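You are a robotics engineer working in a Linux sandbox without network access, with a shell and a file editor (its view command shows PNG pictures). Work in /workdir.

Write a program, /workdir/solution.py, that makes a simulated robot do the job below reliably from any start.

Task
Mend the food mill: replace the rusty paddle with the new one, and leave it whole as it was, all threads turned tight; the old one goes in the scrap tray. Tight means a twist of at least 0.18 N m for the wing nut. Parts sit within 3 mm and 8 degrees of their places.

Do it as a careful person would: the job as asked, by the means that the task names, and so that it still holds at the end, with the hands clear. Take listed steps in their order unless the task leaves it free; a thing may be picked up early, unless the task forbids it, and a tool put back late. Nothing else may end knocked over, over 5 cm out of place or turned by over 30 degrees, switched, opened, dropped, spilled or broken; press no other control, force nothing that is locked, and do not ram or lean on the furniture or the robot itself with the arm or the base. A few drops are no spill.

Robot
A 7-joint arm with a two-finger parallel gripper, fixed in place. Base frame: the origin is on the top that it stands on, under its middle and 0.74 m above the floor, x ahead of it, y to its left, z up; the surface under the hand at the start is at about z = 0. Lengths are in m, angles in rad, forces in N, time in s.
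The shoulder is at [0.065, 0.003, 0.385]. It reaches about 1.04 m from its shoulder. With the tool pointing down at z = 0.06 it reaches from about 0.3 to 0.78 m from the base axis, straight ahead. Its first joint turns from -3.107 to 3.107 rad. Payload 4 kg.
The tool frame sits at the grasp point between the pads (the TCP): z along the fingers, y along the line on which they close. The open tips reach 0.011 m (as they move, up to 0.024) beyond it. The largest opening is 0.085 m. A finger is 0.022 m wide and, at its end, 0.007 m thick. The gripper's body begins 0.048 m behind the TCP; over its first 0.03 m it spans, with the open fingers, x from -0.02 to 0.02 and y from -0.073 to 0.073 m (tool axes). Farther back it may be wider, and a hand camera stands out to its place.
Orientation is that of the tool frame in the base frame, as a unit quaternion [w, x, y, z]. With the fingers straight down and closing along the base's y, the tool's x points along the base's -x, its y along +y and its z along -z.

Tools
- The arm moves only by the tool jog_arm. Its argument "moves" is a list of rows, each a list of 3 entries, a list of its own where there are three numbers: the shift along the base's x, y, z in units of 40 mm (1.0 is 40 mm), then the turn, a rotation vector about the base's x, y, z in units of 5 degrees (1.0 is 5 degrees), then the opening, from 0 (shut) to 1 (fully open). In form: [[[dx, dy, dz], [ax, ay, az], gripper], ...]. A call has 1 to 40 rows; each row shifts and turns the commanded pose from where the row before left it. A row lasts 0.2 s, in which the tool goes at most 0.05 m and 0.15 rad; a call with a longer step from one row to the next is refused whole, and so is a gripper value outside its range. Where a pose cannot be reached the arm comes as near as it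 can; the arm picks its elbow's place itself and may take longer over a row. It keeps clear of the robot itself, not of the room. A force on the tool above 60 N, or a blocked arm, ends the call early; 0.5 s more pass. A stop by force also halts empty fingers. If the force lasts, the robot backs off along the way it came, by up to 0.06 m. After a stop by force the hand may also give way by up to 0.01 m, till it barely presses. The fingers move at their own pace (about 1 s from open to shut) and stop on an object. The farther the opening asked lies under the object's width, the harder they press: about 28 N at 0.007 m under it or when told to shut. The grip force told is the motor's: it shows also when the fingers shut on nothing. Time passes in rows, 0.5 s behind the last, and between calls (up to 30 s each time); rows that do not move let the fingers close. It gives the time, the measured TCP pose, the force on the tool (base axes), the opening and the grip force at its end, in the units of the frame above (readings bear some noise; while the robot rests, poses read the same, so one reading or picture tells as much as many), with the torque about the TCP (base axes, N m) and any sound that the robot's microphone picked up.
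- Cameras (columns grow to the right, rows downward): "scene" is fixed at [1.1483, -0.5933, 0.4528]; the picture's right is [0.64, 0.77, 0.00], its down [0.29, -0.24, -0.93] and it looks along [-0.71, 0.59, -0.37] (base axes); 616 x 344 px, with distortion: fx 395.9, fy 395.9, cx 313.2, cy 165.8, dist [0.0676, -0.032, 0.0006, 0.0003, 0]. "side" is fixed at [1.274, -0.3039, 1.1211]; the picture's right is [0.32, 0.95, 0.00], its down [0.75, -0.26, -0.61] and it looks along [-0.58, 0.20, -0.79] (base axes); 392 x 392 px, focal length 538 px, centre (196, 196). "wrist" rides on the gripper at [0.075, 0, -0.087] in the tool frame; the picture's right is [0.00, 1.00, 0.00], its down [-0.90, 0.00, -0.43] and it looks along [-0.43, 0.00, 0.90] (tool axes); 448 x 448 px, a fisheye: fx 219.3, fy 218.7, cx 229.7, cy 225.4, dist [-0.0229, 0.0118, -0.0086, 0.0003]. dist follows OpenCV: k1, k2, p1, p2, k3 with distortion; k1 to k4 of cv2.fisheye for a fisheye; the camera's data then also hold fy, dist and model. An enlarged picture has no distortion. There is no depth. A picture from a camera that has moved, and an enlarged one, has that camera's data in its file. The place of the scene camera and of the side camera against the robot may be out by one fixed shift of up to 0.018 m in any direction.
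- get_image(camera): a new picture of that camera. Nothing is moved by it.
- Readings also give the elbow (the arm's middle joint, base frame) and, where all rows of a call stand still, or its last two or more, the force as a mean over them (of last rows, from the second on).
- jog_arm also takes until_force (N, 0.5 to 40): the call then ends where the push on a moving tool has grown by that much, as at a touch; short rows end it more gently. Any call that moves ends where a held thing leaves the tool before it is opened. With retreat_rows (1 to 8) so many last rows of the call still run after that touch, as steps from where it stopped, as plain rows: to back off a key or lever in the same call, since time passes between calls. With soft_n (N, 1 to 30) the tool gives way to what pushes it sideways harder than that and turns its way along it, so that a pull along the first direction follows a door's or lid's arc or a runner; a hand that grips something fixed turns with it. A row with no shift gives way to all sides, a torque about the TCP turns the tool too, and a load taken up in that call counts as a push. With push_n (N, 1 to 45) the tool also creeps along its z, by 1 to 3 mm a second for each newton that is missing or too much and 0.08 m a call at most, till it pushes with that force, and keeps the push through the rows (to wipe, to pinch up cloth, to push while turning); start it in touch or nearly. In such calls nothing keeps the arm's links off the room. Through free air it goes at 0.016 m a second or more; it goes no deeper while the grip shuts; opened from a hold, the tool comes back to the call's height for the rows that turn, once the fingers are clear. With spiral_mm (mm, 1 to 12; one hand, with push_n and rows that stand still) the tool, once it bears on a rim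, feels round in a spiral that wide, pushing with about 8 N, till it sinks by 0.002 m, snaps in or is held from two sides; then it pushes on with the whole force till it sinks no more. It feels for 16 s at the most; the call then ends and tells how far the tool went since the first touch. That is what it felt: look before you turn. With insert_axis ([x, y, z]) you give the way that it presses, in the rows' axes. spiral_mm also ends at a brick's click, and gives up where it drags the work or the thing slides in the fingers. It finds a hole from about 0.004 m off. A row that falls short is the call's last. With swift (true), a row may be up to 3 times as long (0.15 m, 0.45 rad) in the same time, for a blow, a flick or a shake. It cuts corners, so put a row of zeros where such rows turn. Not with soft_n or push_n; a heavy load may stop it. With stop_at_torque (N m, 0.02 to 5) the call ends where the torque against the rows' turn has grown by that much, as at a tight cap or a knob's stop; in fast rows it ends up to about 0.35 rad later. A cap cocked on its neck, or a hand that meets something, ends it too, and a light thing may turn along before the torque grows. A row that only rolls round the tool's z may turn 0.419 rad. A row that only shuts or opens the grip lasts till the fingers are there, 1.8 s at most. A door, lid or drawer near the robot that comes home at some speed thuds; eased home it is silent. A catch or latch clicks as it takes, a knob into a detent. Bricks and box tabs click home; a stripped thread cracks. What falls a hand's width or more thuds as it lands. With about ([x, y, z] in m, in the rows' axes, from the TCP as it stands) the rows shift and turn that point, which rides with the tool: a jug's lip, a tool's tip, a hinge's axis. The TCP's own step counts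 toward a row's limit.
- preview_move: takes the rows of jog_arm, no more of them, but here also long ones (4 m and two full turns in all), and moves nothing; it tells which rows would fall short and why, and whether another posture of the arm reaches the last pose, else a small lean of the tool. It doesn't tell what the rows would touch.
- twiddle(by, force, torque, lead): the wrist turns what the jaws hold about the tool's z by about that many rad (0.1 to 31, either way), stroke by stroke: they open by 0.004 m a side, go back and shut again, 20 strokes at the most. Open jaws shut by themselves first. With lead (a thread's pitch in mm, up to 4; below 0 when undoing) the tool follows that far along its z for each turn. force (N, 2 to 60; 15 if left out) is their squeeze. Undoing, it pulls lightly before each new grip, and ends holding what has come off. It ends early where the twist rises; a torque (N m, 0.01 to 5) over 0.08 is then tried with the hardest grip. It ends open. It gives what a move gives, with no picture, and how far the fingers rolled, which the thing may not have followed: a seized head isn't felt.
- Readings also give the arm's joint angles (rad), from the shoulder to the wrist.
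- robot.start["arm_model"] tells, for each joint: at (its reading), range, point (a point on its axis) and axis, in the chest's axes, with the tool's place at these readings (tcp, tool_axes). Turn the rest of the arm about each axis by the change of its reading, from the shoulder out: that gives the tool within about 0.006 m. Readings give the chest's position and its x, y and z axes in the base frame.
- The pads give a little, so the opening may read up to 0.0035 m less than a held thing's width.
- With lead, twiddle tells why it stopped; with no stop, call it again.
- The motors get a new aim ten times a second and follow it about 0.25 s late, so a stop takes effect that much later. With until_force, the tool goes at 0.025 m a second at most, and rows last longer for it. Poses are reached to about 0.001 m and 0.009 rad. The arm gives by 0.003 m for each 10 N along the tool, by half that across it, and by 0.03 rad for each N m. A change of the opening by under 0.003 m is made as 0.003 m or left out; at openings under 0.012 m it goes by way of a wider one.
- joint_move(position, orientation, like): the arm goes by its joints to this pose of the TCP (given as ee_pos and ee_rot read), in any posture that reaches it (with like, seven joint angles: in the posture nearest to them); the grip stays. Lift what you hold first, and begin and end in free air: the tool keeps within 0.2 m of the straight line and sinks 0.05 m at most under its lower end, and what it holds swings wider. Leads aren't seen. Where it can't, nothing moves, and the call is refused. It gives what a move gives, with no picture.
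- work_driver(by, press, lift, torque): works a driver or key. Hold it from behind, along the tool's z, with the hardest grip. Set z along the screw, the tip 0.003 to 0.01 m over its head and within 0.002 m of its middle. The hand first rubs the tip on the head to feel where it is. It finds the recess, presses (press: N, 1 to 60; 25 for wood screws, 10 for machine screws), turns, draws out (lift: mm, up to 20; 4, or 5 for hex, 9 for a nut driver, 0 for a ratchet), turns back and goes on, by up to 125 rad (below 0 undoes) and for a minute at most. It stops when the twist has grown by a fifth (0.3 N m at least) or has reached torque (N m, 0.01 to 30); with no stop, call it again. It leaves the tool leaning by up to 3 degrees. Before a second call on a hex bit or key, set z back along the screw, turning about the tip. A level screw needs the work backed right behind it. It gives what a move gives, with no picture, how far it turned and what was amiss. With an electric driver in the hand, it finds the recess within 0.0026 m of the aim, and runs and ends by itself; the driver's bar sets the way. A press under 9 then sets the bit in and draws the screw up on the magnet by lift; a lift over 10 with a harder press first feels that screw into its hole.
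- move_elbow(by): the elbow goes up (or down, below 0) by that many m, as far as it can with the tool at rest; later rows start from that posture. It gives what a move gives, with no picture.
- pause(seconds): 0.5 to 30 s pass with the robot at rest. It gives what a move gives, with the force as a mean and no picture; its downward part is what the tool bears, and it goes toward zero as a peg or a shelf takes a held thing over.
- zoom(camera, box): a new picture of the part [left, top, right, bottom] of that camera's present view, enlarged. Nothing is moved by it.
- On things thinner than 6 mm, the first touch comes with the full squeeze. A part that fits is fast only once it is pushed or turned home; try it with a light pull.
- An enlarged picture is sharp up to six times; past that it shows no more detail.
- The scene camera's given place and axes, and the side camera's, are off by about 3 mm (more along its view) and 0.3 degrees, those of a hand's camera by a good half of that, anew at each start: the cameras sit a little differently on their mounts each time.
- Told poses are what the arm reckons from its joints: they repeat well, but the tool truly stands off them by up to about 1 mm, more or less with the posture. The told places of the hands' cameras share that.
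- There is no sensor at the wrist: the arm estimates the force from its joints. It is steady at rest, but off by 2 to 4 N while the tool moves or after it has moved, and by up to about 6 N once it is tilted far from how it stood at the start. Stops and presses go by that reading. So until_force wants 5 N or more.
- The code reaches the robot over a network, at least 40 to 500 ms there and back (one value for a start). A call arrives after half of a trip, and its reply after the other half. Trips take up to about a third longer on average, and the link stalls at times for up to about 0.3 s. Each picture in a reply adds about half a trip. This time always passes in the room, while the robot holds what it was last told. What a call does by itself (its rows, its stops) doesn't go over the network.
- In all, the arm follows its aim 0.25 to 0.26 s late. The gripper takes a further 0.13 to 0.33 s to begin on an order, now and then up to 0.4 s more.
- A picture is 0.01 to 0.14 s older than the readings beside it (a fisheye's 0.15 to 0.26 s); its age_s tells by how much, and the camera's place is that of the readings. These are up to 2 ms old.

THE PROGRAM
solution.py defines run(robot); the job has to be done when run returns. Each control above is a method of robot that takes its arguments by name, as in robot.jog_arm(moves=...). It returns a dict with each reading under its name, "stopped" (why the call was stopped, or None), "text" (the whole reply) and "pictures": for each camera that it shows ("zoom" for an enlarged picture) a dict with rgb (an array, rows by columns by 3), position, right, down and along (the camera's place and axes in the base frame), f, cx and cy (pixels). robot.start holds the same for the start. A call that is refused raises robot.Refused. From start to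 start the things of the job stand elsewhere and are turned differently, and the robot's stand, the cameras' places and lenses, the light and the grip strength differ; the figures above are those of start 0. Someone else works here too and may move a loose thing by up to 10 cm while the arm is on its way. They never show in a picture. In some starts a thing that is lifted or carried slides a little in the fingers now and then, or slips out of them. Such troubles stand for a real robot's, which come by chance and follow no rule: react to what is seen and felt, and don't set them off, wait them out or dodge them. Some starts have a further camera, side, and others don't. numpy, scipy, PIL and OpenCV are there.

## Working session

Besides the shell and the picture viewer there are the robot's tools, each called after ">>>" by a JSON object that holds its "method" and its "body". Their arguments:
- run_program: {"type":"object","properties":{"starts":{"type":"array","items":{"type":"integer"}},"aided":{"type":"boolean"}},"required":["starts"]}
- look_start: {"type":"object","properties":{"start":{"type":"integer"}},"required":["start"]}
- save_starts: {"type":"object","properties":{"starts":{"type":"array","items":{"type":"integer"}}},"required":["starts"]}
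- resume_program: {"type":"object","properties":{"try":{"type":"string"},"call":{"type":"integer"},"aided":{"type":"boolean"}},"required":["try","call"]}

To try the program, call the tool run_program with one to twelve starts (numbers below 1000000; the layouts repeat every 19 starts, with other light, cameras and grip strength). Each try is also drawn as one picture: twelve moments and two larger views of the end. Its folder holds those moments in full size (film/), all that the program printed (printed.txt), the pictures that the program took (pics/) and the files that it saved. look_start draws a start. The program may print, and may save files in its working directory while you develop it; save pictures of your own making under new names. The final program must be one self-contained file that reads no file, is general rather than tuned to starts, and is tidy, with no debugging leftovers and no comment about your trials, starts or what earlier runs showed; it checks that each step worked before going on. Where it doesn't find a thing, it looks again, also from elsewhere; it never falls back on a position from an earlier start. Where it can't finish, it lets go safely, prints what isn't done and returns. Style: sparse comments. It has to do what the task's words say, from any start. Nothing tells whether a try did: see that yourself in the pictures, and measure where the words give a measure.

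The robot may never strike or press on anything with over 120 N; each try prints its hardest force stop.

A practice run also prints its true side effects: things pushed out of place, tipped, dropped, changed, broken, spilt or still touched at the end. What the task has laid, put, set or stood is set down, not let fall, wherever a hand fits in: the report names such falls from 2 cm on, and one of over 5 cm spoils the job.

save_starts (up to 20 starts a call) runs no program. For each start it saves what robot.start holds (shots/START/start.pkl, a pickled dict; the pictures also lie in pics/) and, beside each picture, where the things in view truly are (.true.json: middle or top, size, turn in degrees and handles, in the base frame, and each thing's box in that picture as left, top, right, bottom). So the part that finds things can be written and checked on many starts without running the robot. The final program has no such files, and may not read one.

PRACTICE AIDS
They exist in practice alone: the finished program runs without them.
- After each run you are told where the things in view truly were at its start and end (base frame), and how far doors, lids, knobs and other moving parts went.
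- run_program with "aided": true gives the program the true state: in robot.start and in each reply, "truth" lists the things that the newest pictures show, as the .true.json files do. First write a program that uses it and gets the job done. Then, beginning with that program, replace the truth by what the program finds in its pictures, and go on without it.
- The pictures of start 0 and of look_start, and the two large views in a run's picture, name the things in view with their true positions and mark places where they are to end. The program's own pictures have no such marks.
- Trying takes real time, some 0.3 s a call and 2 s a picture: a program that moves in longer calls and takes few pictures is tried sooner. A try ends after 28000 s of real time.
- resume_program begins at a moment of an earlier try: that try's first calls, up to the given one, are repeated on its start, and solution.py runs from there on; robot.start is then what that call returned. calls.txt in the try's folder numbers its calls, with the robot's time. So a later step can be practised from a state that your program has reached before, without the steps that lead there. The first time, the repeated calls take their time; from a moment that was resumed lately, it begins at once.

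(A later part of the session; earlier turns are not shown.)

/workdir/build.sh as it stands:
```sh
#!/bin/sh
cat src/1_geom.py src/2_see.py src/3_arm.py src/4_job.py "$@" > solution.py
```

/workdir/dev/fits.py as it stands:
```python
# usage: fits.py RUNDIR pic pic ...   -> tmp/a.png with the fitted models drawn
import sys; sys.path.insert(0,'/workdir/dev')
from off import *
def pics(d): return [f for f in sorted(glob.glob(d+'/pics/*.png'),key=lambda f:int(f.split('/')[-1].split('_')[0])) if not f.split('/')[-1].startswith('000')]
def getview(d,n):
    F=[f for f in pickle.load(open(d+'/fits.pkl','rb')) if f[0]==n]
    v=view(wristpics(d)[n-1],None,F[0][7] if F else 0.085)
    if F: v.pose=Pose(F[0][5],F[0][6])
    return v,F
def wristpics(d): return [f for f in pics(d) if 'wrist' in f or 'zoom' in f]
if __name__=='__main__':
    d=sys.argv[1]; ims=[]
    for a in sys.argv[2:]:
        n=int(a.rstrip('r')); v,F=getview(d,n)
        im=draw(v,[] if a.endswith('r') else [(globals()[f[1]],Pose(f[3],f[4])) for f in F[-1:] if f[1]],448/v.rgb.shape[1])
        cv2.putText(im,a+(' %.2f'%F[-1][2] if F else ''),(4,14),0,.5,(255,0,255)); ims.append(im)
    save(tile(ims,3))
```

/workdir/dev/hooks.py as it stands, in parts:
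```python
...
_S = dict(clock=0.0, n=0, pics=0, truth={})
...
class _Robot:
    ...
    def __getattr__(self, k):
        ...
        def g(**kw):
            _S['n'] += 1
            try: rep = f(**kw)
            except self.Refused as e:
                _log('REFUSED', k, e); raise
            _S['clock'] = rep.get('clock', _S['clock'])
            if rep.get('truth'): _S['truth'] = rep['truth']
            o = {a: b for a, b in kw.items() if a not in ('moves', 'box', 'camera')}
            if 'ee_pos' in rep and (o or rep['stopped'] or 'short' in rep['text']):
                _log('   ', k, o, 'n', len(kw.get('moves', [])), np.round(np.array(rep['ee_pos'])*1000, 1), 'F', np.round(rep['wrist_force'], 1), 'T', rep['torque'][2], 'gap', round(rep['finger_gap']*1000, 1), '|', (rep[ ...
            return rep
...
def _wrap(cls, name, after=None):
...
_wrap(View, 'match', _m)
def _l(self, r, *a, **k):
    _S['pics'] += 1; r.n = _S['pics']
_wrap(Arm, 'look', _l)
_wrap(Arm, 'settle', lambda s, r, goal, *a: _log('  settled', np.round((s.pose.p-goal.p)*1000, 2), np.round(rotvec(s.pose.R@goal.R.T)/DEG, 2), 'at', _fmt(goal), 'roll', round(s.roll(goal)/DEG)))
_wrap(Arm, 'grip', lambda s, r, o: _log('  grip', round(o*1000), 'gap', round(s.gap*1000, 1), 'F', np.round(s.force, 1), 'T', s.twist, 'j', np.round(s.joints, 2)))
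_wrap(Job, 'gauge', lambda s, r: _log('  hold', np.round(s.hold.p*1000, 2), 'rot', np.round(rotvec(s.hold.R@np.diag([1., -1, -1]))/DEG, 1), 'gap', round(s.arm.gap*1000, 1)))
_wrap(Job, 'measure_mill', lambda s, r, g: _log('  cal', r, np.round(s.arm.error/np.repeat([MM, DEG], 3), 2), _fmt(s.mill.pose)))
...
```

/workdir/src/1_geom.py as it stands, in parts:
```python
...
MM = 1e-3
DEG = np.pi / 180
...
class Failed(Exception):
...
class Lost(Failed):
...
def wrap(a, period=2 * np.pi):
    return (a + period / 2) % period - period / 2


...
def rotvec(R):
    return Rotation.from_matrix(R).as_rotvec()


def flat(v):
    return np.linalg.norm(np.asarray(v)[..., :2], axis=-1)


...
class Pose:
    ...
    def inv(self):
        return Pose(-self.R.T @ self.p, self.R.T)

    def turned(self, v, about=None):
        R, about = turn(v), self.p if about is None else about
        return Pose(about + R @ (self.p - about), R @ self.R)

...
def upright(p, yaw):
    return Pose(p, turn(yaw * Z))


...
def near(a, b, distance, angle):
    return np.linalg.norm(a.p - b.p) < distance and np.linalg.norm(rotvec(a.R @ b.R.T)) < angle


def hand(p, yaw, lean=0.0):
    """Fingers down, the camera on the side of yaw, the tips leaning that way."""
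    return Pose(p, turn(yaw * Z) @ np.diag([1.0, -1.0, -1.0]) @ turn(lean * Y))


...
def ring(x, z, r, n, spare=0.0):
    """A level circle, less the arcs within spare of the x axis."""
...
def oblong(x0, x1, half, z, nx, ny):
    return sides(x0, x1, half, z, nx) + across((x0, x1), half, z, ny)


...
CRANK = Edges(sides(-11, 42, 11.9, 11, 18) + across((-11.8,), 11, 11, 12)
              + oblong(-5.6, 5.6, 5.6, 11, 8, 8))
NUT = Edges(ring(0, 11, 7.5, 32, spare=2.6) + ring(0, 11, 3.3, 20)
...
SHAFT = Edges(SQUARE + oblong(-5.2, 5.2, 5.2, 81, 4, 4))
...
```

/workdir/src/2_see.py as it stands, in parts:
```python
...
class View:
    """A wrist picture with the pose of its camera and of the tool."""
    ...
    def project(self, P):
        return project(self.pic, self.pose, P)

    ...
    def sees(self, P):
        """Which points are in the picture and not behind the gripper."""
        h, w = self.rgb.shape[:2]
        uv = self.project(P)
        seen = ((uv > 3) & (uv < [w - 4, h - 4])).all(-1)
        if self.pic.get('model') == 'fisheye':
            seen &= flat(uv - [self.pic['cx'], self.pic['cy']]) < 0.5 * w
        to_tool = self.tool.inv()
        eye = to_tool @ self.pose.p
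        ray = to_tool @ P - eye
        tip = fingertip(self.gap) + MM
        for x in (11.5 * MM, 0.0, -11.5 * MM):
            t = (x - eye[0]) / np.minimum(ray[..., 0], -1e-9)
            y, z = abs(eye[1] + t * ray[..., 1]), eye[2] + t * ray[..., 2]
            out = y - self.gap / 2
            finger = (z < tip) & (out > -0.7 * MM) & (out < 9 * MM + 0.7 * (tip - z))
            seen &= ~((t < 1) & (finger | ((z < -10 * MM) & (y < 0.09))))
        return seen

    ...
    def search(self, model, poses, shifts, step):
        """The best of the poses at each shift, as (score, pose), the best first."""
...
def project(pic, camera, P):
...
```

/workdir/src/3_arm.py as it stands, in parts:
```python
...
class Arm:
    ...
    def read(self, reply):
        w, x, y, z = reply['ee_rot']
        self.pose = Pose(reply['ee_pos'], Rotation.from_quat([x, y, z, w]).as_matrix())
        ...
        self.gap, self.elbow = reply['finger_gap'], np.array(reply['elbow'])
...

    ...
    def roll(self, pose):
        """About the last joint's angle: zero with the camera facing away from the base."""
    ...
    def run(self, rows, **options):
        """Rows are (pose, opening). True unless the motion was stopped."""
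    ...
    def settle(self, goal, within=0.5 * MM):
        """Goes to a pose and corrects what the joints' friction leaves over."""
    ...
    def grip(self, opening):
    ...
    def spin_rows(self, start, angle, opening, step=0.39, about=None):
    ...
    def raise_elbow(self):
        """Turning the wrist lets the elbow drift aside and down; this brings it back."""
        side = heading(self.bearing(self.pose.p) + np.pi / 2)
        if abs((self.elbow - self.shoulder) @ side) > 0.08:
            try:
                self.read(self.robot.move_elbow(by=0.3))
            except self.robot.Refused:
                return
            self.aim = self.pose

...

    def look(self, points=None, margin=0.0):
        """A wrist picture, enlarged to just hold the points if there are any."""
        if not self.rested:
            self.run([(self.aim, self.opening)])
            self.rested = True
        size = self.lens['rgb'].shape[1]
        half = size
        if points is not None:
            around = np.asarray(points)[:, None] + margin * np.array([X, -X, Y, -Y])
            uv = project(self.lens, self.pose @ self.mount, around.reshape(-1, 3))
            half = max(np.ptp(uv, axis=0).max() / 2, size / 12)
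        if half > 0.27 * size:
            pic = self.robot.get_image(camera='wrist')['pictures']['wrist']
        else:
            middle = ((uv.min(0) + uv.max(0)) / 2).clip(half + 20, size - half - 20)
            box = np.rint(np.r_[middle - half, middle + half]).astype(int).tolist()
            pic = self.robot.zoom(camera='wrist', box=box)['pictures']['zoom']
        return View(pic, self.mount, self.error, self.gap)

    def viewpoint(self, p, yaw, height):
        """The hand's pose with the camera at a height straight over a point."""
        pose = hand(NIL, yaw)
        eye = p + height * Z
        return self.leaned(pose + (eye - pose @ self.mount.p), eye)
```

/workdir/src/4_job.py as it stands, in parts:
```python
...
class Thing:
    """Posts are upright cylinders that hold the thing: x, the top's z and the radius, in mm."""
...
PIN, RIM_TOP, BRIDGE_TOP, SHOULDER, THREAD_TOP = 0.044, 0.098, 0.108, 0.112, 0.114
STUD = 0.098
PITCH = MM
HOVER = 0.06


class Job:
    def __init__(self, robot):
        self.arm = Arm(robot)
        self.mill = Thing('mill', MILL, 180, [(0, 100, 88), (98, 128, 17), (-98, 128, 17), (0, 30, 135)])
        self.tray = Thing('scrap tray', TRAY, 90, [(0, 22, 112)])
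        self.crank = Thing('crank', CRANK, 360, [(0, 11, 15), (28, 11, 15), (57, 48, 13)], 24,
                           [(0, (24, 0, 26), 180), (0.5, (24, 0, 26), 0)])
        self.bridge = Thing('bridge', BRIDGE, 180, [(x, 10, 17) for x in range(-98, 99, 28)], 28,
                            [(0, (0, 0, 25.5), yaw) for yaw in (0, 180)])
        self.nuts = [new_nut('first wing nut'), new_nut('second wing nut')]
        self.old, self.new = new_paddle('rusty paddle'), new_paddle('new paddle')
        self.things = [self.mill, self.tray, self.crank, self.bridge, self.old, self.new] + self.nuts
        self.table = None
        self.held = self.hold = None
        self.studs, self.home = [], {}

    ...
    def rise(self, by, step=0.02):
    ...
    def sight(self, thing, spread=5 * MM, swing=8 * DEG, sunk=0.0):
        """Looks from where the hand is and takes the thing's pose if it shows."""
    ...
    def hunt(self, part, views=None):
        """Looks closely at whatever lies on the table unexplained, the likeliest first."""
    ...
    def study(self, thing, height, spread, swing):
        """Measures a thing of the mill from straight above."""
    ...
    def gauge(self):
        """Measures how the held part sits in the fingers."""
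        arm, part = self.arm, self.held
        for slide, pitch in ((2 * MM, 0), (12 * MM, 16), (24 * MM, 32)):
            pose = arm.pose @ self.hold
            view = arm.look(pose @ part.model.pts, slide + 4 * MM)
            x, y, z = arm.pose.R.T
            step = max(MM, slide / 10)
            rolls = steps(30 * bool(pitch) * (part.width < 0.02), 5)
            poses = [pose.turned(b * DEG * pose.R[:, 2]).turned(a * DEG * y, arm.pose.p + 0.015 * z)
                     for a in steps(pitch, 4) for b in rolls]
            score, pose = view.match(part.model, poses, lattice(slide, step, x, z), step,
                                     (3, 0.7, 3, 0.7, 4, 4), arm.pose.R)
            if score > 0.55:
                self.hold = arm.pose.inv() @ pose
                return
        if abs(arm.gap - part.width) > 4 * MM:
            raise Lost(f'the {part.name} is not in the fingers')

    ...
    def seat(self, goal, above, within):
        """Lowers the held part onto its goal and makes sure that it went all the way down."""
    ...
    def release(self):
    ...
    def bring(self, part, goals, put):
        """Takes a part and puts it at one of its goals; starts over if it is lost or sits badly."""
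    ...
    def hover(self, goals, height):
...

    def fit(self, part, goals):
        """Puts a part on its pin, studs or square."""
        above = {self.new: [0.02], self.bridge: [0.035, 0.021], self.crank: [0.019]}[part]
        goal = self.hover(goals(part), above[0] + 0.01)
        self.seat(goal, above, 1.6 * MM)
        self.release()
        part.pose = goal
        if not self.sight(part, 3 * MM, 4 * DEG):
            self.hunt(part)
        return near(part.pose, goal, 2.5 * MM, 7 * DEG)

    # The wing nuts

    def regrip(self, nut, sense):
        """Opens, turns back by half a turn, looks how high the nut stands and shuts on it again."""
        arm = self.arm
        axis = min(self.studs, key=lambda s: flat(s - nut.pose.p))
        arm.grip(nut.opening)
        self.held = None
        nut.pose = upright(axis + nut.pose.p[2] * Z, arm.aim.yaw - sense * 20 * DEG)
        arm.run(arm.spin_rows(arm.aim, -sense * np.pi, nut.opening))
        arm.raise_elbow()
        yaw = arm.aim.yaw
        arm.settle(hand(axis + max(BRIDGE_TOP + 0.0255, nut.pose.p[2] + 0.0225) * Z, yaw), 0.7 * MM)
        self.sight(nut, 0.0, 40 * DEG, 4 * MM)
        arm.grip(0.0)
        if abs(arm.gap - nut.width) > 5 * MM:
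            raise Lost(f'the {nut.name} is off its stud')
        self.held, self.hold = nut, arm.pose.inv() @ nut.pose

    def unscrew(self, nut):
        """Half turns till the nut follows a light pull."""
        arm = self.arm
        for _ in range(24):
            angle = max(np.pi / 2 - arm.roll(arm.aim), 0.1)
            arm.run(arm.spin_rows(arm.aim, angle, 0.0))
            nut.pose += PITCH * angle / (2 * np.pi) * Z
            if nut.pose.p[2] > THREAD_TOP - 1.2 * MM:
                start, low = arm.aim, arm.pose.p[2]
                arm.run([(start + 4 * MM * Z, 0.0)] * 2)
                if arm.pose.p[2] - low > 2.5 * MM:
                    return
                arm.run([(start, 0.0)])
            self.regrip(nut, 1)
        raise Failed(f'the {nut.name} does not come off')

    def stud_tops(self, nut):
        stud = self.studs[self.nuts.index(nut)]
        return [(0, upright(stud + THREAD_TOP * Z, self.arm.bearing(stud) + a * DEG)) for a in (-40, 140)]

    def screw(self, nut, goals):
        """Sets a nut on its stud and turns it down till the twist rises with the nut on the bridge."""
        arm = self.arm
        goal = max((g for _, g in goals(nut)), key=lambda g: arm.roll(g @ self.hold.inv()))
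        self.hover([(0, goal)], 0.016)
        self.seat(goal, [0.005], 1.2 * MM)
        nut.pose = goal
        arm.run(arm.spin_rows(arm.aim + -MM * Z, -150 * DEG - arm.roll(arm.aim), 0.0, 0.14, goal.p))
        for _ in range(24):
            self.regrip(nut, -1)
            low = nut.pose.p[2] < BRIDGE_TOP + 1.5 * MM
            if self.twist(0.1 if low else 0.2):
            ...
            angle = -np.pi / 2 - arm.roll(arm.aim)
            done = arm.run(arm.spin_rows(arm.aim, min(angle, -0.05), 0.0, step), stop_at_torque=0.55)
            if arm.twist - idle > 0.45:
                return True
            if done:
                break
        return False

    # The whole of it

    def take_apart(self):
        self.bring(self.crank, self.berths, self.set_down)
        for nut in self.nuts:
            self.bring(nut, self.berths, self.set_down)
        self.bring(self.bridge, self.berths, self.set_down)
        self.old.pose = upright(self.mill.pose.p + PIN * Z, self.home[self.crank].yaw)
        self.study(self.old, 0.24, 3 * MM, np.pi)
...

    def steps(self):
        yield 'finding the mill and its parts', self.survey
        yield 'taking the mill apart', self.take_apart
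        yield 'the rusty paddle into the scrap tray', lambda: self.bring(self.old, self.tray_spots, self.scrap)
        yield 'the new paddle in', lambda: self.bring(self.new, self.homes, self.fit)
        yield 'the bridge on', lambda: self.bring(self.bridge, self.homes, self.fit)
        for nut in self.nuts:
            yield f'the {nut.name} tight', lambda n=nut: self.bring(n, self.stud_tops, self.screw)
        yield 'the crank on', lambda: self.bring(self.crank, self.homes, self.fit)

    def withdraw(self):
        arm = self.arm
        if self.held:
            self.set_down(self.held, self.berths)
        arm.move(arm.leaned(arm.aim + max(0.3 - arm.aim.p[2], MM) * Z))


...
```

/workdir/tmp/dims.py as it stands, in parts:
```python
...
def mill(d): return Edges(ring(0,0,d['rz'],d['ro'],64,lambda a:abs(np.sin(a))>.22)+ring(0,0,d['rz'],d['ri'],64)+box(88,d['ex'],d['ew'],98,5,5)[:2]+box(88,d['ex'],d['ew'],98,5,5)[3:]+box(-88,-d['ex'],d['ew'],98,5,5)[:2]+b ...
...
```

View /workdir/tmp/a.png

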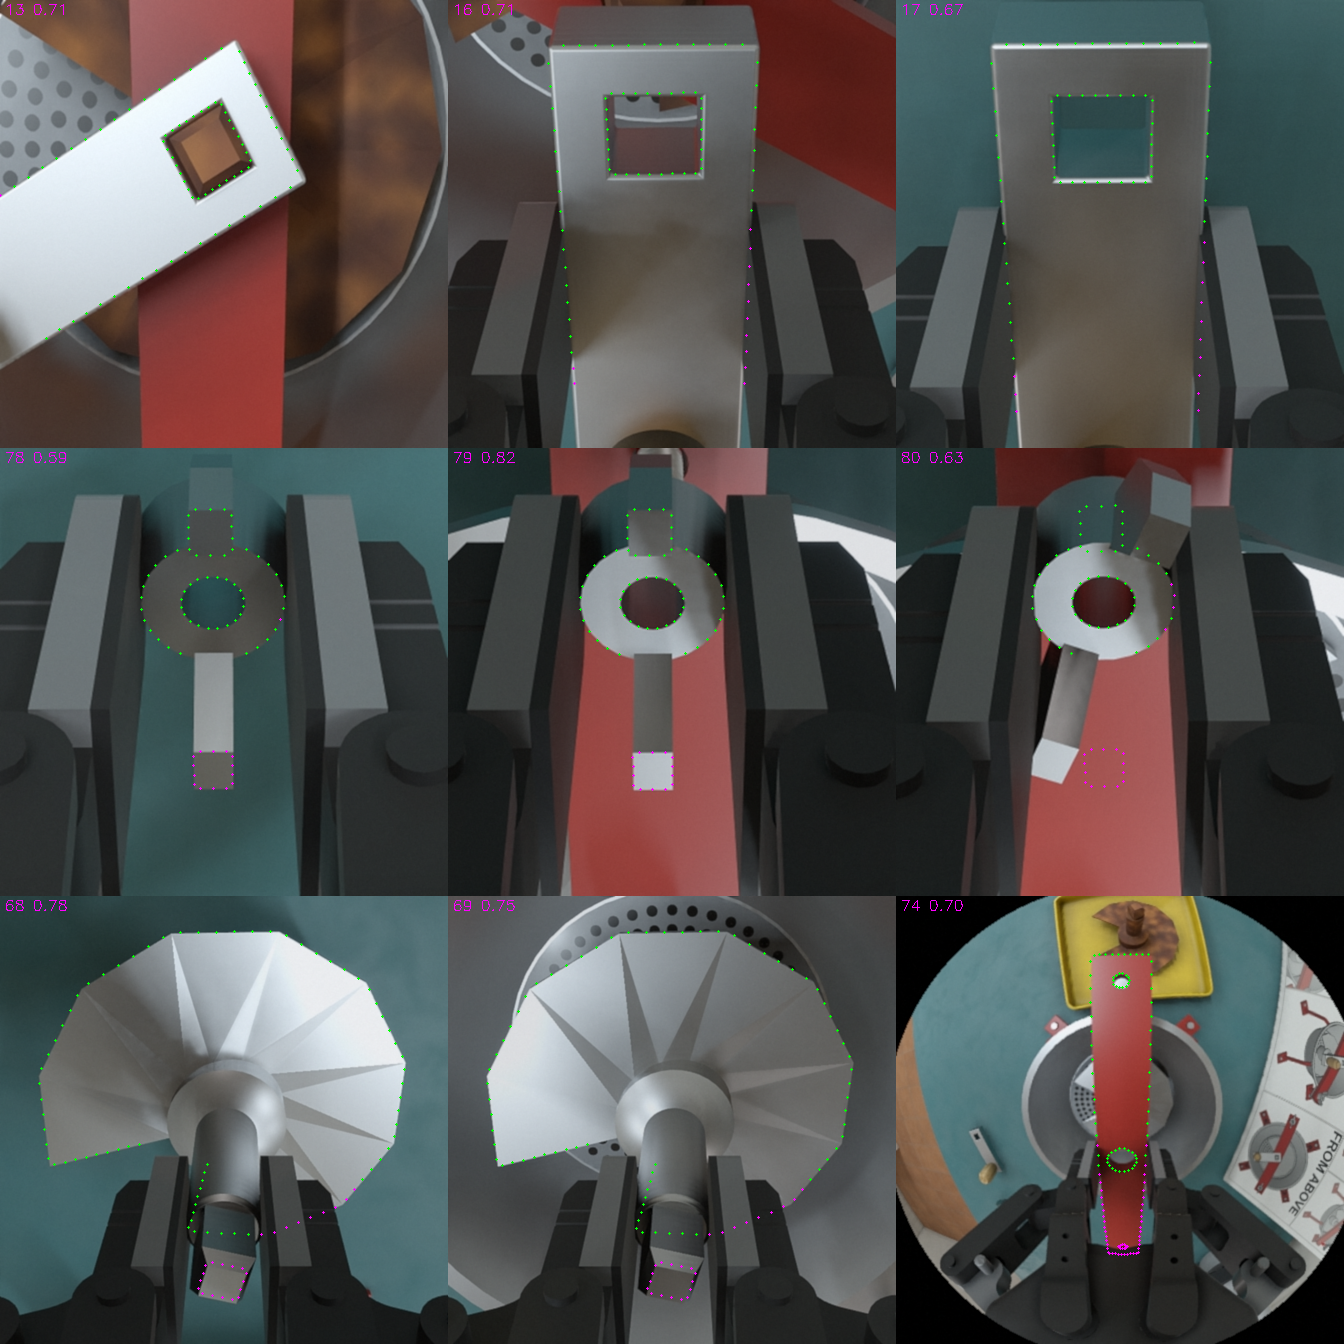

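```bash
cd /workdir; python - <<'E'
def sub(p,a,b):
    s=open(p).read(); assert s.count(a)==1,(p,a,s.count(a)); open(p,'w').write(s.replace(a,b))
sub('src/1_geom.py',"""              + oblong(-5.6, 5.6, 5.6, 11, 8, 8))""","""              + oblong(-5.6, 5.6, 5.6, 11, 8, 8) + ring(57, 48, 8, 20))""")
sub('src/2_see.py',"""            seen &= ~((t < 1) & (finger | ((z < -10 * MM) & (y < 0.09))))""",
"""            inner = np.where(z > -0.055, np.minimum(self.gap / 2, 0.01 + 0.75 * (z + 0.055)), -1)
            seen &= ~((t < 1) & (finger | ((z < -10 * MM) & (y > inner) & (y < 0.09))))""")
s=open('src/3_arm.py').read()
old=s[s.index("    def look(self"):s.index("    def viewpoint(self")]
new='''    def picture(self, points, margin):
        size = self.lens['rgb'].shape[1]
        if points is not None:
            around = np.asarray(points)[:, None] + margin * np.array([X, -X, Y, -Y])
            uv = project(self.lens, self.pose @ self.mount, around.reshape(-1, 3))
            half = max(np.ptp(uv, axis=0).max() / 2, size / 12)
            if half < 0.27 * size:
                middle = ((uv.min(0) + uv.max(0)) / 2).clip(half + 20, size - half - 20)
                box = np.rint(np.r_[middle - half, middle + half]).astype(int).tolist()
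                return self.robot.zoom(camera='wrist', box=box)['pictures']['zoom']
        return self.robot.get_image(camera='wrist')['pictures']['wrist']

    def look(self, points=None, margin=0.0):
        """A wrist picture taken at rest, enlarged to just hold the points if there are any."""
        for _ in range(3):
            if not self.rested:
                self.run([(self.aim, self.opening)])
            view = View(self.picture(points, margin), self.mount, self.error, self.gap)
            self.rested = near(view.tool, self.pose, 0.4 * MM, 0.25 * DEG)
            self.pose = view.tool
            if self.rested:
                break
        return view

'''
open('src/3_arm.py','w').write(s.replace(old,new))
sub('src/3_arm.py',"@ side) > 0.08:","@ side) > 0.16:")
p='src/4_job.py'
sub(p,"""        for slide, pitch in ((2 * MM, 0), (12 * MM, 16), (24 * MM, 32)):
            pose = arm.pose @ self.hold
            view = arm.look(pose @ part.model.pts, slide + 4 * MM)
            x, y, z = arm.pose.R.T
            step = max(MM, slide / 10)
            rolls = steps(30 * bool(pitch) * (part.width < 0.02), 5)
            poses = [pose.turned(b * DEG * pose.R[:, 2]).turned(a * DEG * y, arm.pose.p + 0.015 * z)
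""","""        rolls = steps(30, 3) if part.width < 0.02 else [0]
        for slide, pitch in ((2 * MM, 0), (12 * MM, 16), (24 * MM, 32)):
            view = arm.look(arm.pose @ self.hold @ part.model.pts, slide + 4 * MM)
            pose = arm.pose @ self.hold
            x, y, z = arm.pose.R.T
            step = max(MM, slide / 10)
            poses = [pose.turned(b * DEG * pose.R[:, 2]).turned(a * DEG * y, arm.pose.p + 0.015 * z)
""")
s=open(p).read()
old=s[s.index("    def regrip(self"):s.index("    def unscrew(self")]
new='''    def regrip(self, nut, sense):
        """Opens, turns back by half a turn, looks how high the nut stands and shuts on it again."""
        arm = self.arm
        axis = min(self.studs, key=lambda s: flat(s - nut.pose.p))
        arm.grip(nut.opening)
        self.held = None
        nut.pose = upright(axis + nut.pose.p[2] * Z, arm.aim.yaw)
        arm.run(arm.spin_rows(arm.aim, -sense * np.pi, nut.opening))
        arm.raise_elbow()
        arm.settle(hand(axis + max(BRIDGE_TOP + 0.0255, nut.pose.p[2] + 0.0225) * Z, arm.aim.yaw), 0.7 * MM)
        self.sight(nut, 0.0, 45 * DEG, 4 * MM)
        idle = arm.twist
        arm.grip(0.0)
        if abs(arm.gap - nut.width) > 5 * MM:
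            raise Lost(f'the {nut.name} is off its stud')
        self.held, self.hold = nut, arm.pose.inv() @ nut.pose
        return idle

'''
s=s.replace(old,new)
old=s[s.index("        for _ in range(24):\n            self.regrip(nut, -1)"):s.index("    # The whole of it")]
new='''        for _ in range(24):
            idle = self.regrip(nut, -1)
            if self.twist(0.1 if nut.pose.p[2] < BRIDGE_TOP + 1.2 * MM else 0.2, idle):
                break
            nut.pose += -PITCH / 2 * Z
        else:
            raise Failed(f'the {nut.name} does not get tight')
        arm.grip(nut.opening)
        self.held = None
        nut.pose = upright(nut.pose.p, arm.aim.yaw + 20 * DEG)
        self.sight(nut, 0.0, 45 * DEG, 4 * MM)
        self.rise(HOVER)
        return nut.pose.p[2] < BRIDGE_TOP + MM

    def twist(self, step, idle):
        """Turns the held nut on to the end of a stroke; True if it bears the twist at rest."""
        arm = self.arm
        while arm.roll(arm.aim) > -85 * DEG:
            rows = arm.spin_rows(arm.aim, -np.pi / 2 - arm.roll(arm.aim), 0.0, step)
            if arm.run(rows, stop_at_torque=TIGHT):
                break
            for _ in range(8):
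                arm.run(arm.spin_rows(arm.aim, -0.05, 0.0))
                if arm.twist - idle > TIGHT:
                    return True
        return False

'''
s=s.replace(old,new)
s=s.replace("PITCH = MM\n","PITCH = MM\nTIGHT = 0.55\n")
old=s[s.index("    def fit(self"):s.index("    # The wing nuts")]
new='''    def fit(self, part, goals):
        """Puts a part on its pin, studs or square."""
        arm = self.arm
        above = {self.new: [0.02], self.bridge: [0.035, 0.021], self.crank: [0.019]}[part]
        goal = self.hover(goals(part), above[0] + 0.01)
        self.seat(goal, above, 1.6 * MM)
        askew = wrap(self.home[part].yaw - goal.yaw)
        if abs(askew) > 2 * DEG:
            arm.run(arm.spin_rows(arm.aim, askew, 0.0, 0.05, goal.p))
        self.release()
        part.pose = goal = goal.turned(askew * Z)
        if not self.sight(part, 3 * MM, 4 * DEG):
            self.hunt(part)
        return near(part.pose, goal, 2.5 * MM, 7 * DEG)

'''
s=s.replace(old,new)
old=s[s.index("    def steps(self"):s.index("    def withdraw(self")]
new='''    def mount_crank(self):
        """The crank goes on the square as it now stands."""
        yaw = self.home[self.crank].yaw
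        self.shaft.pose = upright(self.mill.pose.p + PIN * Z, self.new.pose.yaw)
        self.study(self.shaft, 0.24, 2 * MM, np.pi)
        goal = upright(self.shaft.pose.p * [1, 1, 0] + SHOULDER * Z,
                       yaw + wrap(self.shaft.pose.yaw - yaw, np.pi / 2))
        self.bring(self.crank, lambda part: [(0, goal)], self.fit)

    def steps(self):
        yield 'finding the mill and its parts', self.survey
        yield 'taking the mill apart', self.take_apart
        yield 'the rusty paddle into the scrap tray', lambda: self.bring(self.old, self.tray_spots, self.scrap)
        yield 'the new paddle in', lambda: self.bring(self.new, self.homes, self.fit)
        yield 'the bridge on', lambda: self.bring(self.bridge, self.homes, self.fit)
        for nut in self.nuts:
            yield f'the {nut.name} tight', lambda n=nut: self.bring(n, self.stud_tops, self.screw)
        yield 'the crank on', self.mount_crank

'''
s=s.replace(old,new)
s=s.replace("""        self.things = [""","""        self.shaft = Thing('shaft', SHAFT, 90, [(0, 84, 9)])
        self.things = [""")
open(p,'w').write(s)
p='dev/hooks.py'
sub(p,"""def _l(self, r, *a, **k):
    _S['pics'] += 1; r.n = _S['pics']
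_wrap(Arm, 'look', _l)""","""def _p(self, r, *a, **k): _S['pics'] += 1
_wrap(Arm, 'picture', _p)
def _l(self, r, *a, **k): r.n = _S['pics']
_wrap(Arm, 'look', _l)
np.set_printoptions(suppress=True, linewidth=200)""")
sub(p,"""'rot', np.round(rotvec(s.hold.R@np.diag([1., -1, -1]))/DEG, 1)""","""'axis', np.round(np.arcsin(s.hold.R[:2, 2])/DEG, 1), 'yaw', round(s.hold.yaw/DEG, 1)""")
sub(p,"""if 'ee_pos' in rep and (o or""","""if 'ee_pos' in rep and k != 'move_elbow' and (o or len(kw.get('moves', [])) == 1 and abs(kw['moves'][0][1][2]) > .3 or""")
E
./build.sh dev/hooks.py
```

```text
(no output)
```

>>> {"method": "run_program", "body": {"starts": [1,2,3,4,5,6,7,8,10,11,12,16]}}

```text
start 1: the program ran to its end; ended at 1156 s after 962 calls; force stops 0; side effects: none; picture: runs/017_start1/film.png
truly, at the start (base frame, m): new paddle middle [0.38, -0.017, 0.042], turned 162.0 degrees; red bridge middle [0.573, -0.205, 0.103], turned 135.0 degrees; mill crank middle [0.58, -0.176, 0.135], turned 75.0 degrees; wing nut middle [0.642, -0.274, 0.118], turned 135.0 degrees; wing nut middle [0.503, -0.136, 0.118], turned 135.0 degrees; rusty paddle middle [0.573, -0.205, 0.086], turned 75.0 degrees; scrap top [0.682, -0.331, 0.004], turned -31.0 degrees; leaflet middle [0.371, -0.502, 0.133], turned 132.0 degrees
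truly, at the end (base frame, m): new paddle middle [0.573, -0.205, 0.086], turned 75.0 degrees; red bridge middle [0.573, -0.205, 0.103], turned 135.0 degrees; mill crank middle [0.55, 0.041, 0.024], turned 180.0 degrees; wing nut middle [0.427, 0.125, 0.007], turned -135.0 degrees; wing nut middle [0.503, -0.136, 0.118], turned -72.0 degrees; rusty paddle middle [0.686, -0.343, 0.046], turned 60.0 degrees; scrap top [0.682, -0.331, 0.004], turned -31.0 degrees; scrap tray middle [0.682, -0.331, 0.011], turned -31.0 degrees; leaflet middle [0.371, -0.502, 0.133], turned 132.0 degrees
Stopped: the second wing nut is nowhere to be seen. Not done: the second wing nut tight, the crank on.

start 2: the program ran to its end; ended at 1370 s after 1217 calls; force stops 0; side effects: none; picture: runs/017_start2/film.png
truly, at the start (base frame, m): new paddle middle [0.385, 0.113, 0.042], turned 160.0 degrees; red bridge middle [0.573, -0.064, 0.103], turned 135.0 degrees; mill crank middle [0.58, -0.035, 0.135], turned 75.0 degrees; wing nut middle [0.642, -0.133, 0.118], turned 135.0 degrees; wing nut middle [0.503, 0.006, 0.118], turned 135.0 degrees; rusty paddle middle [0.573, -0.064, 0.086], turned 75.0 degrees; scrap top [0.757, -0.247, 0.004], turned 135.0 degrees
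truly, at the end (base frame, m): new paddle middle [0.572, -0.063, 0.086], turned 74.0 degrees; red bridge middle [0.571, -0.064, 0.103], turned 135.0 degrees; mill crank middle [0.58, -0.035, 0.134], turned 74.0 degrees; wing nut middle [0.642, -0.133, 0.118], turned 94.0 degrees; wing nut middle [0.503, 0.006, 0.118], turned -69.0 degrees; rusty paddle middle [0.754, -0.248, 0.046], turned 60.0 degrees; scrap top [0.757, -0.247, 0.004], turned 135.0 degrees; scrap tray middle [0.757, -0.247, 0.011], turned 135.0 degrees; leaflet middle [0.431, -0.362, 0.133], turned 151.0 degrees
The mill is mended.

start 3: the program ran to its end; ended at 1214 s after 996 calls; force stops 0; side effects: none; picture: runs/017_start3/film.png
truly, at the start (base frame, m): new paddle middle [0.395, 0.128, 0.042], turned 20.0 degrees; red bridge middle [0.502, -0.134, 0.103], turned 135.0 degrees; mill crank middle [0.51, -0.106, 0.135], turned 75.0 degrees; wing nut middle [0.571, -0.204, 0.118], turned 135.0 degrees; wing nut middle [0.433, -0.065, 0.118], turned 135.0 degrees; rusty paddle middle [0.502, -0.134, 0.086], turned 75.0 degrees; scrap top [0.648, -0.26, 0.004], turned -154.0 degrees
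truly, at the end (base frame, m): new paddle middle [0.501, -0.135, 0.086], turned 75.0 degrees; red bridge middle [0.501, -0.135, 0.103], turned 135.0 degrees; mill crank middle [0.509, -0.106, 0.135], turned 75.0 degrees; wing nut middle [0.571, -0.204, 0.118], turned -107.0 degrees; wing nut middle [0.433, -0.065, 0.118], turned -71.0 degrees; rusty paddle middle [0.646, -0.259, 0.046], turned 60.0 degrees; scrap top [0.648, -0.26, 0.004], turned -154.0 degrees; scrap tray middle [0.648, -0.26, 0.011], turned -154.0 degrees; leaflet middle [0.27, -0.369, 0.133], turned 124.0 degrees
The mill is mended.

start 4: the program ran to its end; ended at 553 s after 500 calls; force stops 0; side effects: none; picture: runs/017_start4/film.png
truly, at the start (base frame, m): new paddle middle [0.647, 0.329, 0.042], turned 51.0 degrees; red bridge middle [0.537, 0.099, 0.103], turned 45.0 degrees; mill crank middle [0.566, 0.091, 0.135], turned -15.0 degrees; wing nut middle [0.468, 0.03, 0.118], turned 45.0 degrees; wing nut middle [0.607, 0.168, 0.118], turned 45.0 degrees; rusty paddle middle [0.537, 0.099, 0.086], turned -15.0 degrees; scrap top [0.409, -0.024, 0.004], turned 75.0 degrees; leaflet middle [0.305, 0.345, 0.133], turned 64.0 degrees; scrap tray middle [0.409, -0.024, 0.011], turned 75.0 degrees
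truly, at the end (base frame, m): new paddle middle [0.647, 0.329, 0.042], turned 51.0 degrees; red bridge middle [0.537, 0.099, 0.103], turned 45.0 degrees; mill crank middle [0.643, -0.126, 0.024], turned 0.0 degrees; wing nut middle [0.403, -0.219, 0.007], turned -119.0 degrees; wing nut middle [0.53, -0.186, 0.01], turned -60.0 degrees; rusty paddle middle [0.537, 0.099, 0.086], turned -15.0 degrees; scrap top [0.409, -0.024, 0.004], turned 75.0 degrees; leaflet middle [0.294, 0.353, 0.133], turned 68.0 degrees
Stopped: the hand fell short of its goal. Not done: taking the mill apart, the rusty paddle into the scrap tray, the new paddle in, the bridge on, the first wing nut tight, the second wing nut tight, the crank on.
The hand could not withdraw: the hand fell short of its goal.

start 5: the program ran to its end; ended at 1399 s after 953 calls; force stops 0; side effects: none; picture: runs/017_start5/film.png
truly, at the start (base frame, m): new paddle middle [0.54, 0.064, 0.042], turned -70.0 degrees; red bridge middle [0.573, -0.134, 0.103], turned 135.0 degrees; mill crank middle [0.58, -0.106, 0.135], turned 75.0 degrees; wing nut middle [0.642, -0.204, 0.118], turned 135.0 degrees; wing nut middle [0.503, -0.065, 0.118], turned 135.0 degrees; rusty paddle middle [0.573, -0.134, 0.086], turned 75.0 degrees; scrap top [0.757, -0.318, 0.004], turned 135.0 degrees; leaflet middle [0.357, -0.376, 0.133], turned 137.0 degrees
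truly, at the end (base frame, m): new paddle middle [0.573, -0.135, 0.086], turned 75.0 degrees; red bridge middle [0.572, -0.135, 0.103], turned 135.0 degrees; mill crank middle [0.58, -0.106, 0.135], turned 75.0 degrees; wing nut middle [0.642, -0.204, 0.118], turned -88.0 degrees; wing nut middle [0.503, -0.065, 0.118], turned -71.0 degrees; rusty paddle middle [0.754, -0.319, 0.046], turned 60.0 degrees; scrap top [0.757, -0.318, 0.004], turned 135.0 degrees; leaflet middle [0.357, -0.376, 0.133], turned 137.0 degrees; scrap tray middle [0.757, -0.318, 0.011], turned 135.0 degrees
The mill is mended.

start 6: the program ran to its end; ended at 2586 s after 1720 calls; force stops 0; side effects: none; picture: runs/017_start6/film.png
truly, at the start (base frame, m): new paddle middle [0.638, 0.012, 0.042], turned -129.0 degrees; red bridge middle [0.643, -0.205, 0.103], turned 135.0 degrees; mill crank middle [0.651, -0.176, 0.135], turned 75.0 degrees; wing nut middle [0.713, -0.274, 0.118], turned 135.0 degrees; wing nut middle [0.574, -0.136, 0.118], turned 135.0 degrees; rusty paddle middle [0.643, -0.205, 0.086], turned 75.0 degrees; scrap top [0.782, -0.332, 0.004], turned 149.0 degrees
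truly, at the end (base frame, m): new paddle middle [0.643, -0.205, 0.086], turned 75.0 degrees; red bridge middle [0.642, -0.205, 0.103], turned 135.0 degrees; mill crank middle [0.65, -0.176, 0.135], turned 75.0 degrees; wing nut middle [0.713, -0.274, 0.118], turned -62.0 degrees; wing nut middle [0.574, -0.136, 0.118], turned -78.0 degrees; rusty paddle middle [0.779, -0.333, 0.046], turned 75.0 degrees; scrap top [0.782, -0.332, 0.004], turned 149.0 degrees; scrap tray middle [0.782, -0.332, 0.011], turned 149.0 degrees
The mill is mended.

start 7: the program ran to its end; ended at 1655 s after 1203 calls; force stops 0; side effects: none; picture: runs/017_start7/film.png
truly, at the start (base frame, m): new paddle middle [0.548, 0.09, 0.042], turned 6.0 degrees; red bridge middle [0.573, -0.205, 0.103], turned 135.0 degrees; mill crank middle [0.58, -0.176, 0.135], turned 75.0 degrees; wing nut middle [0.642, -0.274, 0.118], turned 135.0 degrees; wing nut middle [0.503, -0.136, 0.118], turned 135.0 degrees; rusty paddle middle [0.573, -0.205, 0.086], turned 75.0 degrees; scrap top [0.757, -0.389, 0.004], turned 135.0 degrees; leaflet middle [0.391, -0.443, 0.133], turned 153.0 degrees
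truly, at the end (base frame, m): new paddle middle [0.573, -0.206, 0.086], turned 75.0 degrees; red bridge middle [0.572, -0.206, 0.103], turned 135.0 degrees; mill crank middle [0.58, -0.177, 0.135], turned 75.0 degrees; wing nut middle [0.642, -0.274, 0.118], turned -106.0 degrees; wing nut middle [0.503, -0.136, 0.118], turned 107.0 degrees; rusty paddle middle [0.755, -0.389, 0.046], turned 60.0 degrees; scrap top [0.757, -0.389, 0.004], turned 135.0 degrees; leaflet middle [0.391, -0.443, 0.133], turned 153.0 degrees; scrap tray middle [0.757, -0.389, 0.011], turned 135.0 degrees
The mill is mended.

start 8: the program ran to its end; ended at 1202 s after 1036 calls; force stops 0; side effects: none; picture: runs/017_start8/film.png
truly, at the start (base frame, m): new paddle middle [0.542, -0.02, 0.042], turned 68.0 degrees; red bridge middle [0.502, -0.205, 0.103], turned 135.0 degrees; mill crank middle [0.51, -0.176, 0.135], turned 75.0 degrees; wing nut middle [0.571, -0.274, 0.118], turned 135.0 degrees; wing nut middle [0.433, -0.136, 0.118], turned 135.0 degrees; rusty paddle middle [0.502, -0.205, 0.086], turned 75.0 degrees; scrap top [0.686, -0.389, 0.004], turned 135.0 degrees; leaflet middle [0.287, -0.378, 0.133], turned 153.0 degrees
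truly, at the end (base frame, m): new paddle middle [0.503, -0.205, 0.086], turned 75.0 degrees; red bridge middle [0.502, -0.205, 0.103], turned 135.0 degrees; mill crank middle [0.392, 0.028, 0.024], turned 179.0 degrees; wing nut middle [0.571, -0.274, 0.118], turned -107.0 degrees; wing nut middle [0.433, -0.136, 0.118], turned -78.0 degrees; rusty paddle middle [0.685, -0.387, 0.046], turned 75.0 degrees; scrap top [0.686, -0.389, 0.004], turned 135.0 degrees
Stopped: the crank does not go down to its place. Not done: the crank on.

start 10: the program ran to its end; ended at 1167 s after 966 calls; force stops 0; side effects: none; picture: runs/017_start10/film.png
truly, at the start (base frame, m): new paddle middle [0.662, 0.485, 0.042], turned 48.0 degrees; red bridge middle [0.467, 0.382, 0.103], turned 45.0 degrees; mill crank middle [0.495, 0.374, 0.135], turned -15.0 degrees; wing nut middle [0.397, 0.312, 0.118], turned 45.0 degrees; wing nut middle [0.536, 0.451, 0.118], turned 45.0 degrees; rusty paddle middle [0.467, 0.382, 0.086], turned -15.0 degrees; scrap top [0.375, 0.228, 0.004], turned 125.0 degrees; scrap tray middle [0.375, 0.228, 0.011], turned 125.0 degrees
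truly, at the end (base frame, m): new paddle middle [0.467, 0.382, 0.086], turned -15.0 degrees; red bridge middle [0.467, 0.383, 0.103], turned 45.0 degrees; mill crank middle [0.495, 0.375, 0.135], turned -15.0 degrees; wing nut middle [0.397, 0.312, 0.118], turned 135.0 degrees; wing nut middle [0.536, 0.451, 0.118], turned 165.0 degrees; rusty paddle middle [0.375, 0.231, 0.046], turned -30.0 degrees; scrap top [0.375, 0.228, 0.004], turned 125.0 degrees; scrap tray middle [0.375, 0.228, 0.011], turned 125.0 degrees; leaflet middle [0.35, 0.634, 0.133], turned 34.0 degrees
The mill is mended.

start 11: the program ran to its end; ended at 1024 s after 768 calls; force stops 0; side effects: none; picture: runs/017_start11/film.png
truly, at the start (base frame, m): new paddle middle [0.248, -0.282, 0.042], turned 180.0 degrees; red bridge middle [0.21, -0.45, 0.103], turned 90.0 degrees; mill crank middle [0.236, -0.435, 0.135], turned 30.0 degrees; wing nut middle [0.21, -0.548, 0.118], turned 90.0 degrees; wing nut middle [0.21, -0.352, 0.118], turned 90.0 degrees; rusty paddle middle [0.21, -0.45, 0.086], turned 30.0 degrees; scrap top [0.238, -0.619, 0.004], turned 128.0 degrees; leaflet middle [-0.061, -0.448, 0.133], turned 92.0 degrees
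truly, at the end (base frame, m): new paddle middle [0.21, -0.45, 0.086], turned 30.0 degrees; red bridge middle [0.21, -0.45, 0.103], turned 90.0 degrees; mill crank middle [0.405, -0.313, 0.024], turned 120.0 degrees; wing nut middle [0.21, -0.548, 0.118], turned -149.0 degrees; wing nut middle [0.21, -0.352, 0.118], turned -136.0 degrees; rusty paddle middle [0.237, -0.626, 0.046], turned 30.0 degrees; scrap top [0.238, -0.619, 0.004], turned 128.0 degrees; scrap tray middle [0.238, -0.619, 0.011], turned 128.0 degrees; leaflet middle [-0.061, -0.448, 0.133], turned 92.0 degrees
Stopped: the shaft is not where it should be. Not done: the crank on.

start 12: the program ran to its end; ended at 53 s after 49 calls; force stops 0; side effects: none; picture: runs/017_start12/film.png
truly, at the start (base frame, m): new paddle middle [0.284, 0.264, 0.042], turned 103.0 degrees; red bridge middle [0.6, 0.26, 0.103], turned 180.0 degrees; mill crank middle [0.585, 0.285, 0.135], turned 120.0 degrees; wing nut middle [0.698, 0.26, 0.118], turned 180.0 degrees; wing nut middle [0.502, 0.26, 0.118], turned 180.0 degrees; rusty paddle middle [0.6, 0.26, 0.086], turned 120.0 degrees; scrap top [0.78, 0.214, 0.004], turned -133.0 degrees; leaflet middle [0.643, -0.044, 0.133], turned 172.0 degrees
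truly, at the end (base frame, m): new paddle middle [0.284, 0.264, 0.042], turned 103.0 degrees; red bridge middle [0.6, 0.26, 0.103], turned 180.0 degrees; mill crank middle [0.585, 0.285, 0.135], turned 120.0 degrees; wing nut middle [0.698, 0.26, 0.118], turned 180.0 degrees; wing nut middle [0.502, 0.26, 0.118], turned 180.0 degrees; rusty paddle middle [0.6, 0.26, 0.086], turned 120.0 degrees; scrap top [0.78, 0.214, 0.004], turned -133.0 degrees
Stopped: the hand fell short of its goal. Not done: finding the mill and its parts, taking the mill apart, the rusty paddle into the scrap tray, the new paddle in, the bridge on, the first wing nut tight, the second wing nut tight, the crank on.

start 16: the program ran to its end; ended at 2 s after 2 calls; force stops 0; side effects: none; picture: runs/017_start16/film.png
truly, at the start (base frame, m): new paddle middle [0.325, 0.528, 0.042], turned -24.0 degrees; red bridge middle [0.45, 0.31, 0.103], turned 180.0 degrees; mill crank middle [0.435, 0.336, 0.135], turned 120.0 degrees; wing nut middle [0.548, 0.31, 0.118], turned 180.0 degrees; wing nut middle [0.352, 0.31, 0.118], turned 180.0 degrees; rusty paddle middle [0.45, 0.31, 0.086], turned 120.0 degrees; scrap top [0.71, 0.31, 0.004], turned 180.0 degrees
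truly, at the end (base frame, m): new paddle middle [0.325, 0.528, 0.042], turned -24.0 degrees; red bridge middle [0.45, 0.31, 0.103], turned 180.0 degrees; mill crank middle [0.435, 0.336, 0.135], turned 120.0 degrees; wing nut middle [0.548, 0.31, 0.118], turned 180.0 degrees; wing nut middle [0.352, 0.31, 0.118], turned 180.0 degrees; rusty paddle middle [0.45, 0.31, 0.086], turned 120.0 degrees; scrap top [0.71, 0.31, 0.004], turned 180.0 degrees
Stopped: the hand met something: stopped in row 2: the arm was blocked (arm near the robot's body); the commanded pose is now the measured one. Not done: finding the mill and its parts, taking the mill apart, the rusty paddle into the scrap tray, the new paddle in, the bridge on, the first wing nut tight, the second wing nut tight, the crank on.
```

```bash
cd /workdir
cat > dev/sum.py <<'E'
import sys,glob,re
for d in sorted(glob.glob(f'/workdir/runs/{sys.argv[1]}_start*'),key=lambda s:int(s.split('start')[-1])):
    L=open(d+'/log.txt').read().split('\n')
    last={}; sc={}
    for l in L:
        m=re.search(r'match (\w+) (\S+)',l)
        if m: sc.setdefault(m.group(1),[]).append(float(m.group(2)))
    print('==',d.split('/')[-1],len(L),'lines',L[-2][-24:],' '.join(f'{k}:{min(v):.2f}' for k,v in sc.items()))
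    n=0
    for i,l in enumerate(L):
        if ' ! ' in l and l.split(' ! ')[1].split(' ',1)[1]==last.get('e'): continue
        if ' ! ' in l: last['e']=l.split(' ! ')[1].split(' ',1)[1]
        elif '> take' in l: last['e']=None
        if ' ! ' in l or '> hunt' in l or 'REFUSED' in l or 'short by' in l or 'blocked' in l or 'sound' in l or 'heard' in l:
            n+=1
            if n<=int(sys.argv[2]) if len(sys.argv)>2 else 8: print('  ',i+1,re.sub(r'\[[-\d. ]+\] T','T',l)[:210])
E
python dev/sum.py 017 5
```

```text
== 017_start1 422 lines  962 1155.9] end; cpu 30 MILL:0.73 TRAY:0.46 PADDLE:0.64 NUT:0.00 CRANK:0.69 BRIDGE:0.61
   9 [  51   50.6] > hunt new paddle
   391 [ 809  964.0] ! lift Lost it slipped out of the fingers
   393 [ 815  967.5] > hunt second wing nut
   418 [ 961 1154.0] ! hunt Failed the second wing nut is nowhere to be seen
== 017_start2 573 lines 1217 1370.1] end; cpu 36 MILL:0.71 TRAY:0.69 PADDLE:0.52 NUT:0.00 CRANK:0.65 BRIDGE:0.60 SHAFT:0.37
   9 [  51   49.5] > hunt new paddle
   114 [ 276  301.1]     jog_arm {} n 15 [660.  144.2 162.5] F T 0.09 gap 0.0 | stopped in row 10: the held thing left the tool; the commanded pose is now the measured on | heard: thud
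   115 [ 276  301.1] ! set_down Lost it slipped out of the fingers
   117 [ 282  304.2] > hunt first wing nut
   302 [ 692  734.7]     jog_arm {} n 20 [346.8 300.6 163.9] F T -0.06 gap 0.0 | stopped in row 4: the held thing left the tool; the commanded pose is now the measured one | heard: thud
== 017_start3 500 lines  996 1214.1] end; cpu 27 MILL:0.71 TRAY:0.65 PADDLE:0.58 NUT:0.62 CRANK:0.61 BRIDGE:0.58 SHAFT:0.53
   9 [  51   49.2] > hunt new paddle
== 017_start4 212 lines  500  553.0] end; cpu 15 MILL:0.77 TRAY:0.56 PADDLE:0.93 NUT:0.00 CRANK:0.70
   9 [  47   42.9] > hunt new paddle
   195 [ 442  492.4]     jog_arm {} n 23 [ 437.2 -217.5  163.9] F T -0.15 gap 0.0 | stopped in row 17: the held thing left the tool; the commanded pose is now the measured on | heard: thud
   196 [ 442  492.4] ! set_down Lost it slipped out of the fingers
   198 [ 448  495.3] > hunt second wing nut
   207 [ 499  551.8] ! hunt Failed the hand fell short of its goal
== 017_start5 495 lines  953 1398.8] end; cpu 27 MILL:0.73 TRAY:0.71 PADDLE:0.61 NUT:0.64 CRANK:0.62 BRIDGE:0.56 SHAFT:0.54
   9 [  49   58.6] > hunt new paddle
== 017_start6 886 lines 1720 2585.4] end; cpu 46 MILL:0.69 TRAY:0.51 PADDLE:0.62 NUT:0.00 CRANK:0.61 BRIDGE:0.57 SHAFT:0.52
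   9 [  43   55.1] > hunt new paddle
   195 [ 413  604.9]     jog_arm {} n 16 [505.4   1.4 163.5] F T -0.17 gap 0.0 | stopped in row 10: the held thing left the tool; the commanded pose is now the measured on | heard: thud
   196 [ 413  604.9] ! set_down Lost it slipped out of the fingers
   198 [ 419  609.3] > hunt second wing nut
   324 [ 690  945.0]     jog_arm {} n 32 [ 429.4 -175.6  164.2] F T -0.08 gap 0.0 | stopped in row 8: the held thing left the tool; the commanded pose is now the measured one | heard: thud
== 017_start7 555 lines 1203 1654.5] end; cpu 38 MILL:0.71 TRAY:0.54 PADDLE:0.05 NUT:0.02 CRANK:0.62 BRIDGE:0.08 SHAFT:0.50
   9 [  51   60.5] > hunt new paddle
   215 [ 461  648.1]     jog_arm {} n 21 [537.3  49.8 168. ] F T 0.03 gap 0.0 | stopped in row 10: the held thing left the tool; the commanded pose is now the measured on | heard: thud
   216 [ 461  648.1] ! set_down Lost it slipped out of the fingers
   218 [ 467  652.6] > hunt bridge
   227 [ 506  694.5] > hunt bridge
== 017_start8 531 lines 1036 1201.5] end; cpu 30 MILL:0.76 TRAY:0.72 PADDLE:0.53 NUT:0.51 CRANK:0.67 BRIDGE:0.60 SHAFT:0.49
   9 [  47   44.9] > hunt new paddle
   517 [1020 1183.5] ! seat Failed the crank does not go down to its place
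== 017_start10 492 lines  966 1166.9] end; cpu 27 MILL:0.80 TRAY:0.63 PADDLE:0.69 NUT:0.68 CRANK:0.72 BRIDGE:0.62 SHAFT:0.48
   9 [  48   46.6] > hunt new paddle
== 017_start11 479 lines  768 1023.8] end; cpu 25 MILL:0.77 TRAY:0.67 PADDLE:0.60 NUT:0.68 CRANK:0.71 BRIDGE:0.60 SHAFT:0.48
   9 [  33   36.6] > hunt new paddle
   476 [ 767 1022.2] ! study Failed the shaft is not where it should be
== 017_start12 17 lines [  49   52.6] end; cpu 4 MILL:0.74 TRAY:0.65
   9 [  47   43.1] > hunt new paddle
   13 [  48   51.7]     jog_arm {} n 32 [ -8.2 236.4 326.2] F T 0.03 gap 85.3 |  | out of reach, approached as far as the arm can: row 25 (row 25: the arm would meet the robot's body; short by 0.009 m and 0.035 rad)
   14 [  48   51.7] ! hunt Failed the hand fell short of its goal
== 017_start16 4 lines [   2    1.9] end; cpu 0 
   1 [   1    1.0]     jog_arm {} n 2 [ 69.5 455.  381.8] F T 0.0 gap 85.2 | stopped in row 2: the arm was blocked (arm near the robot's body); the commanded pose is n | 
```

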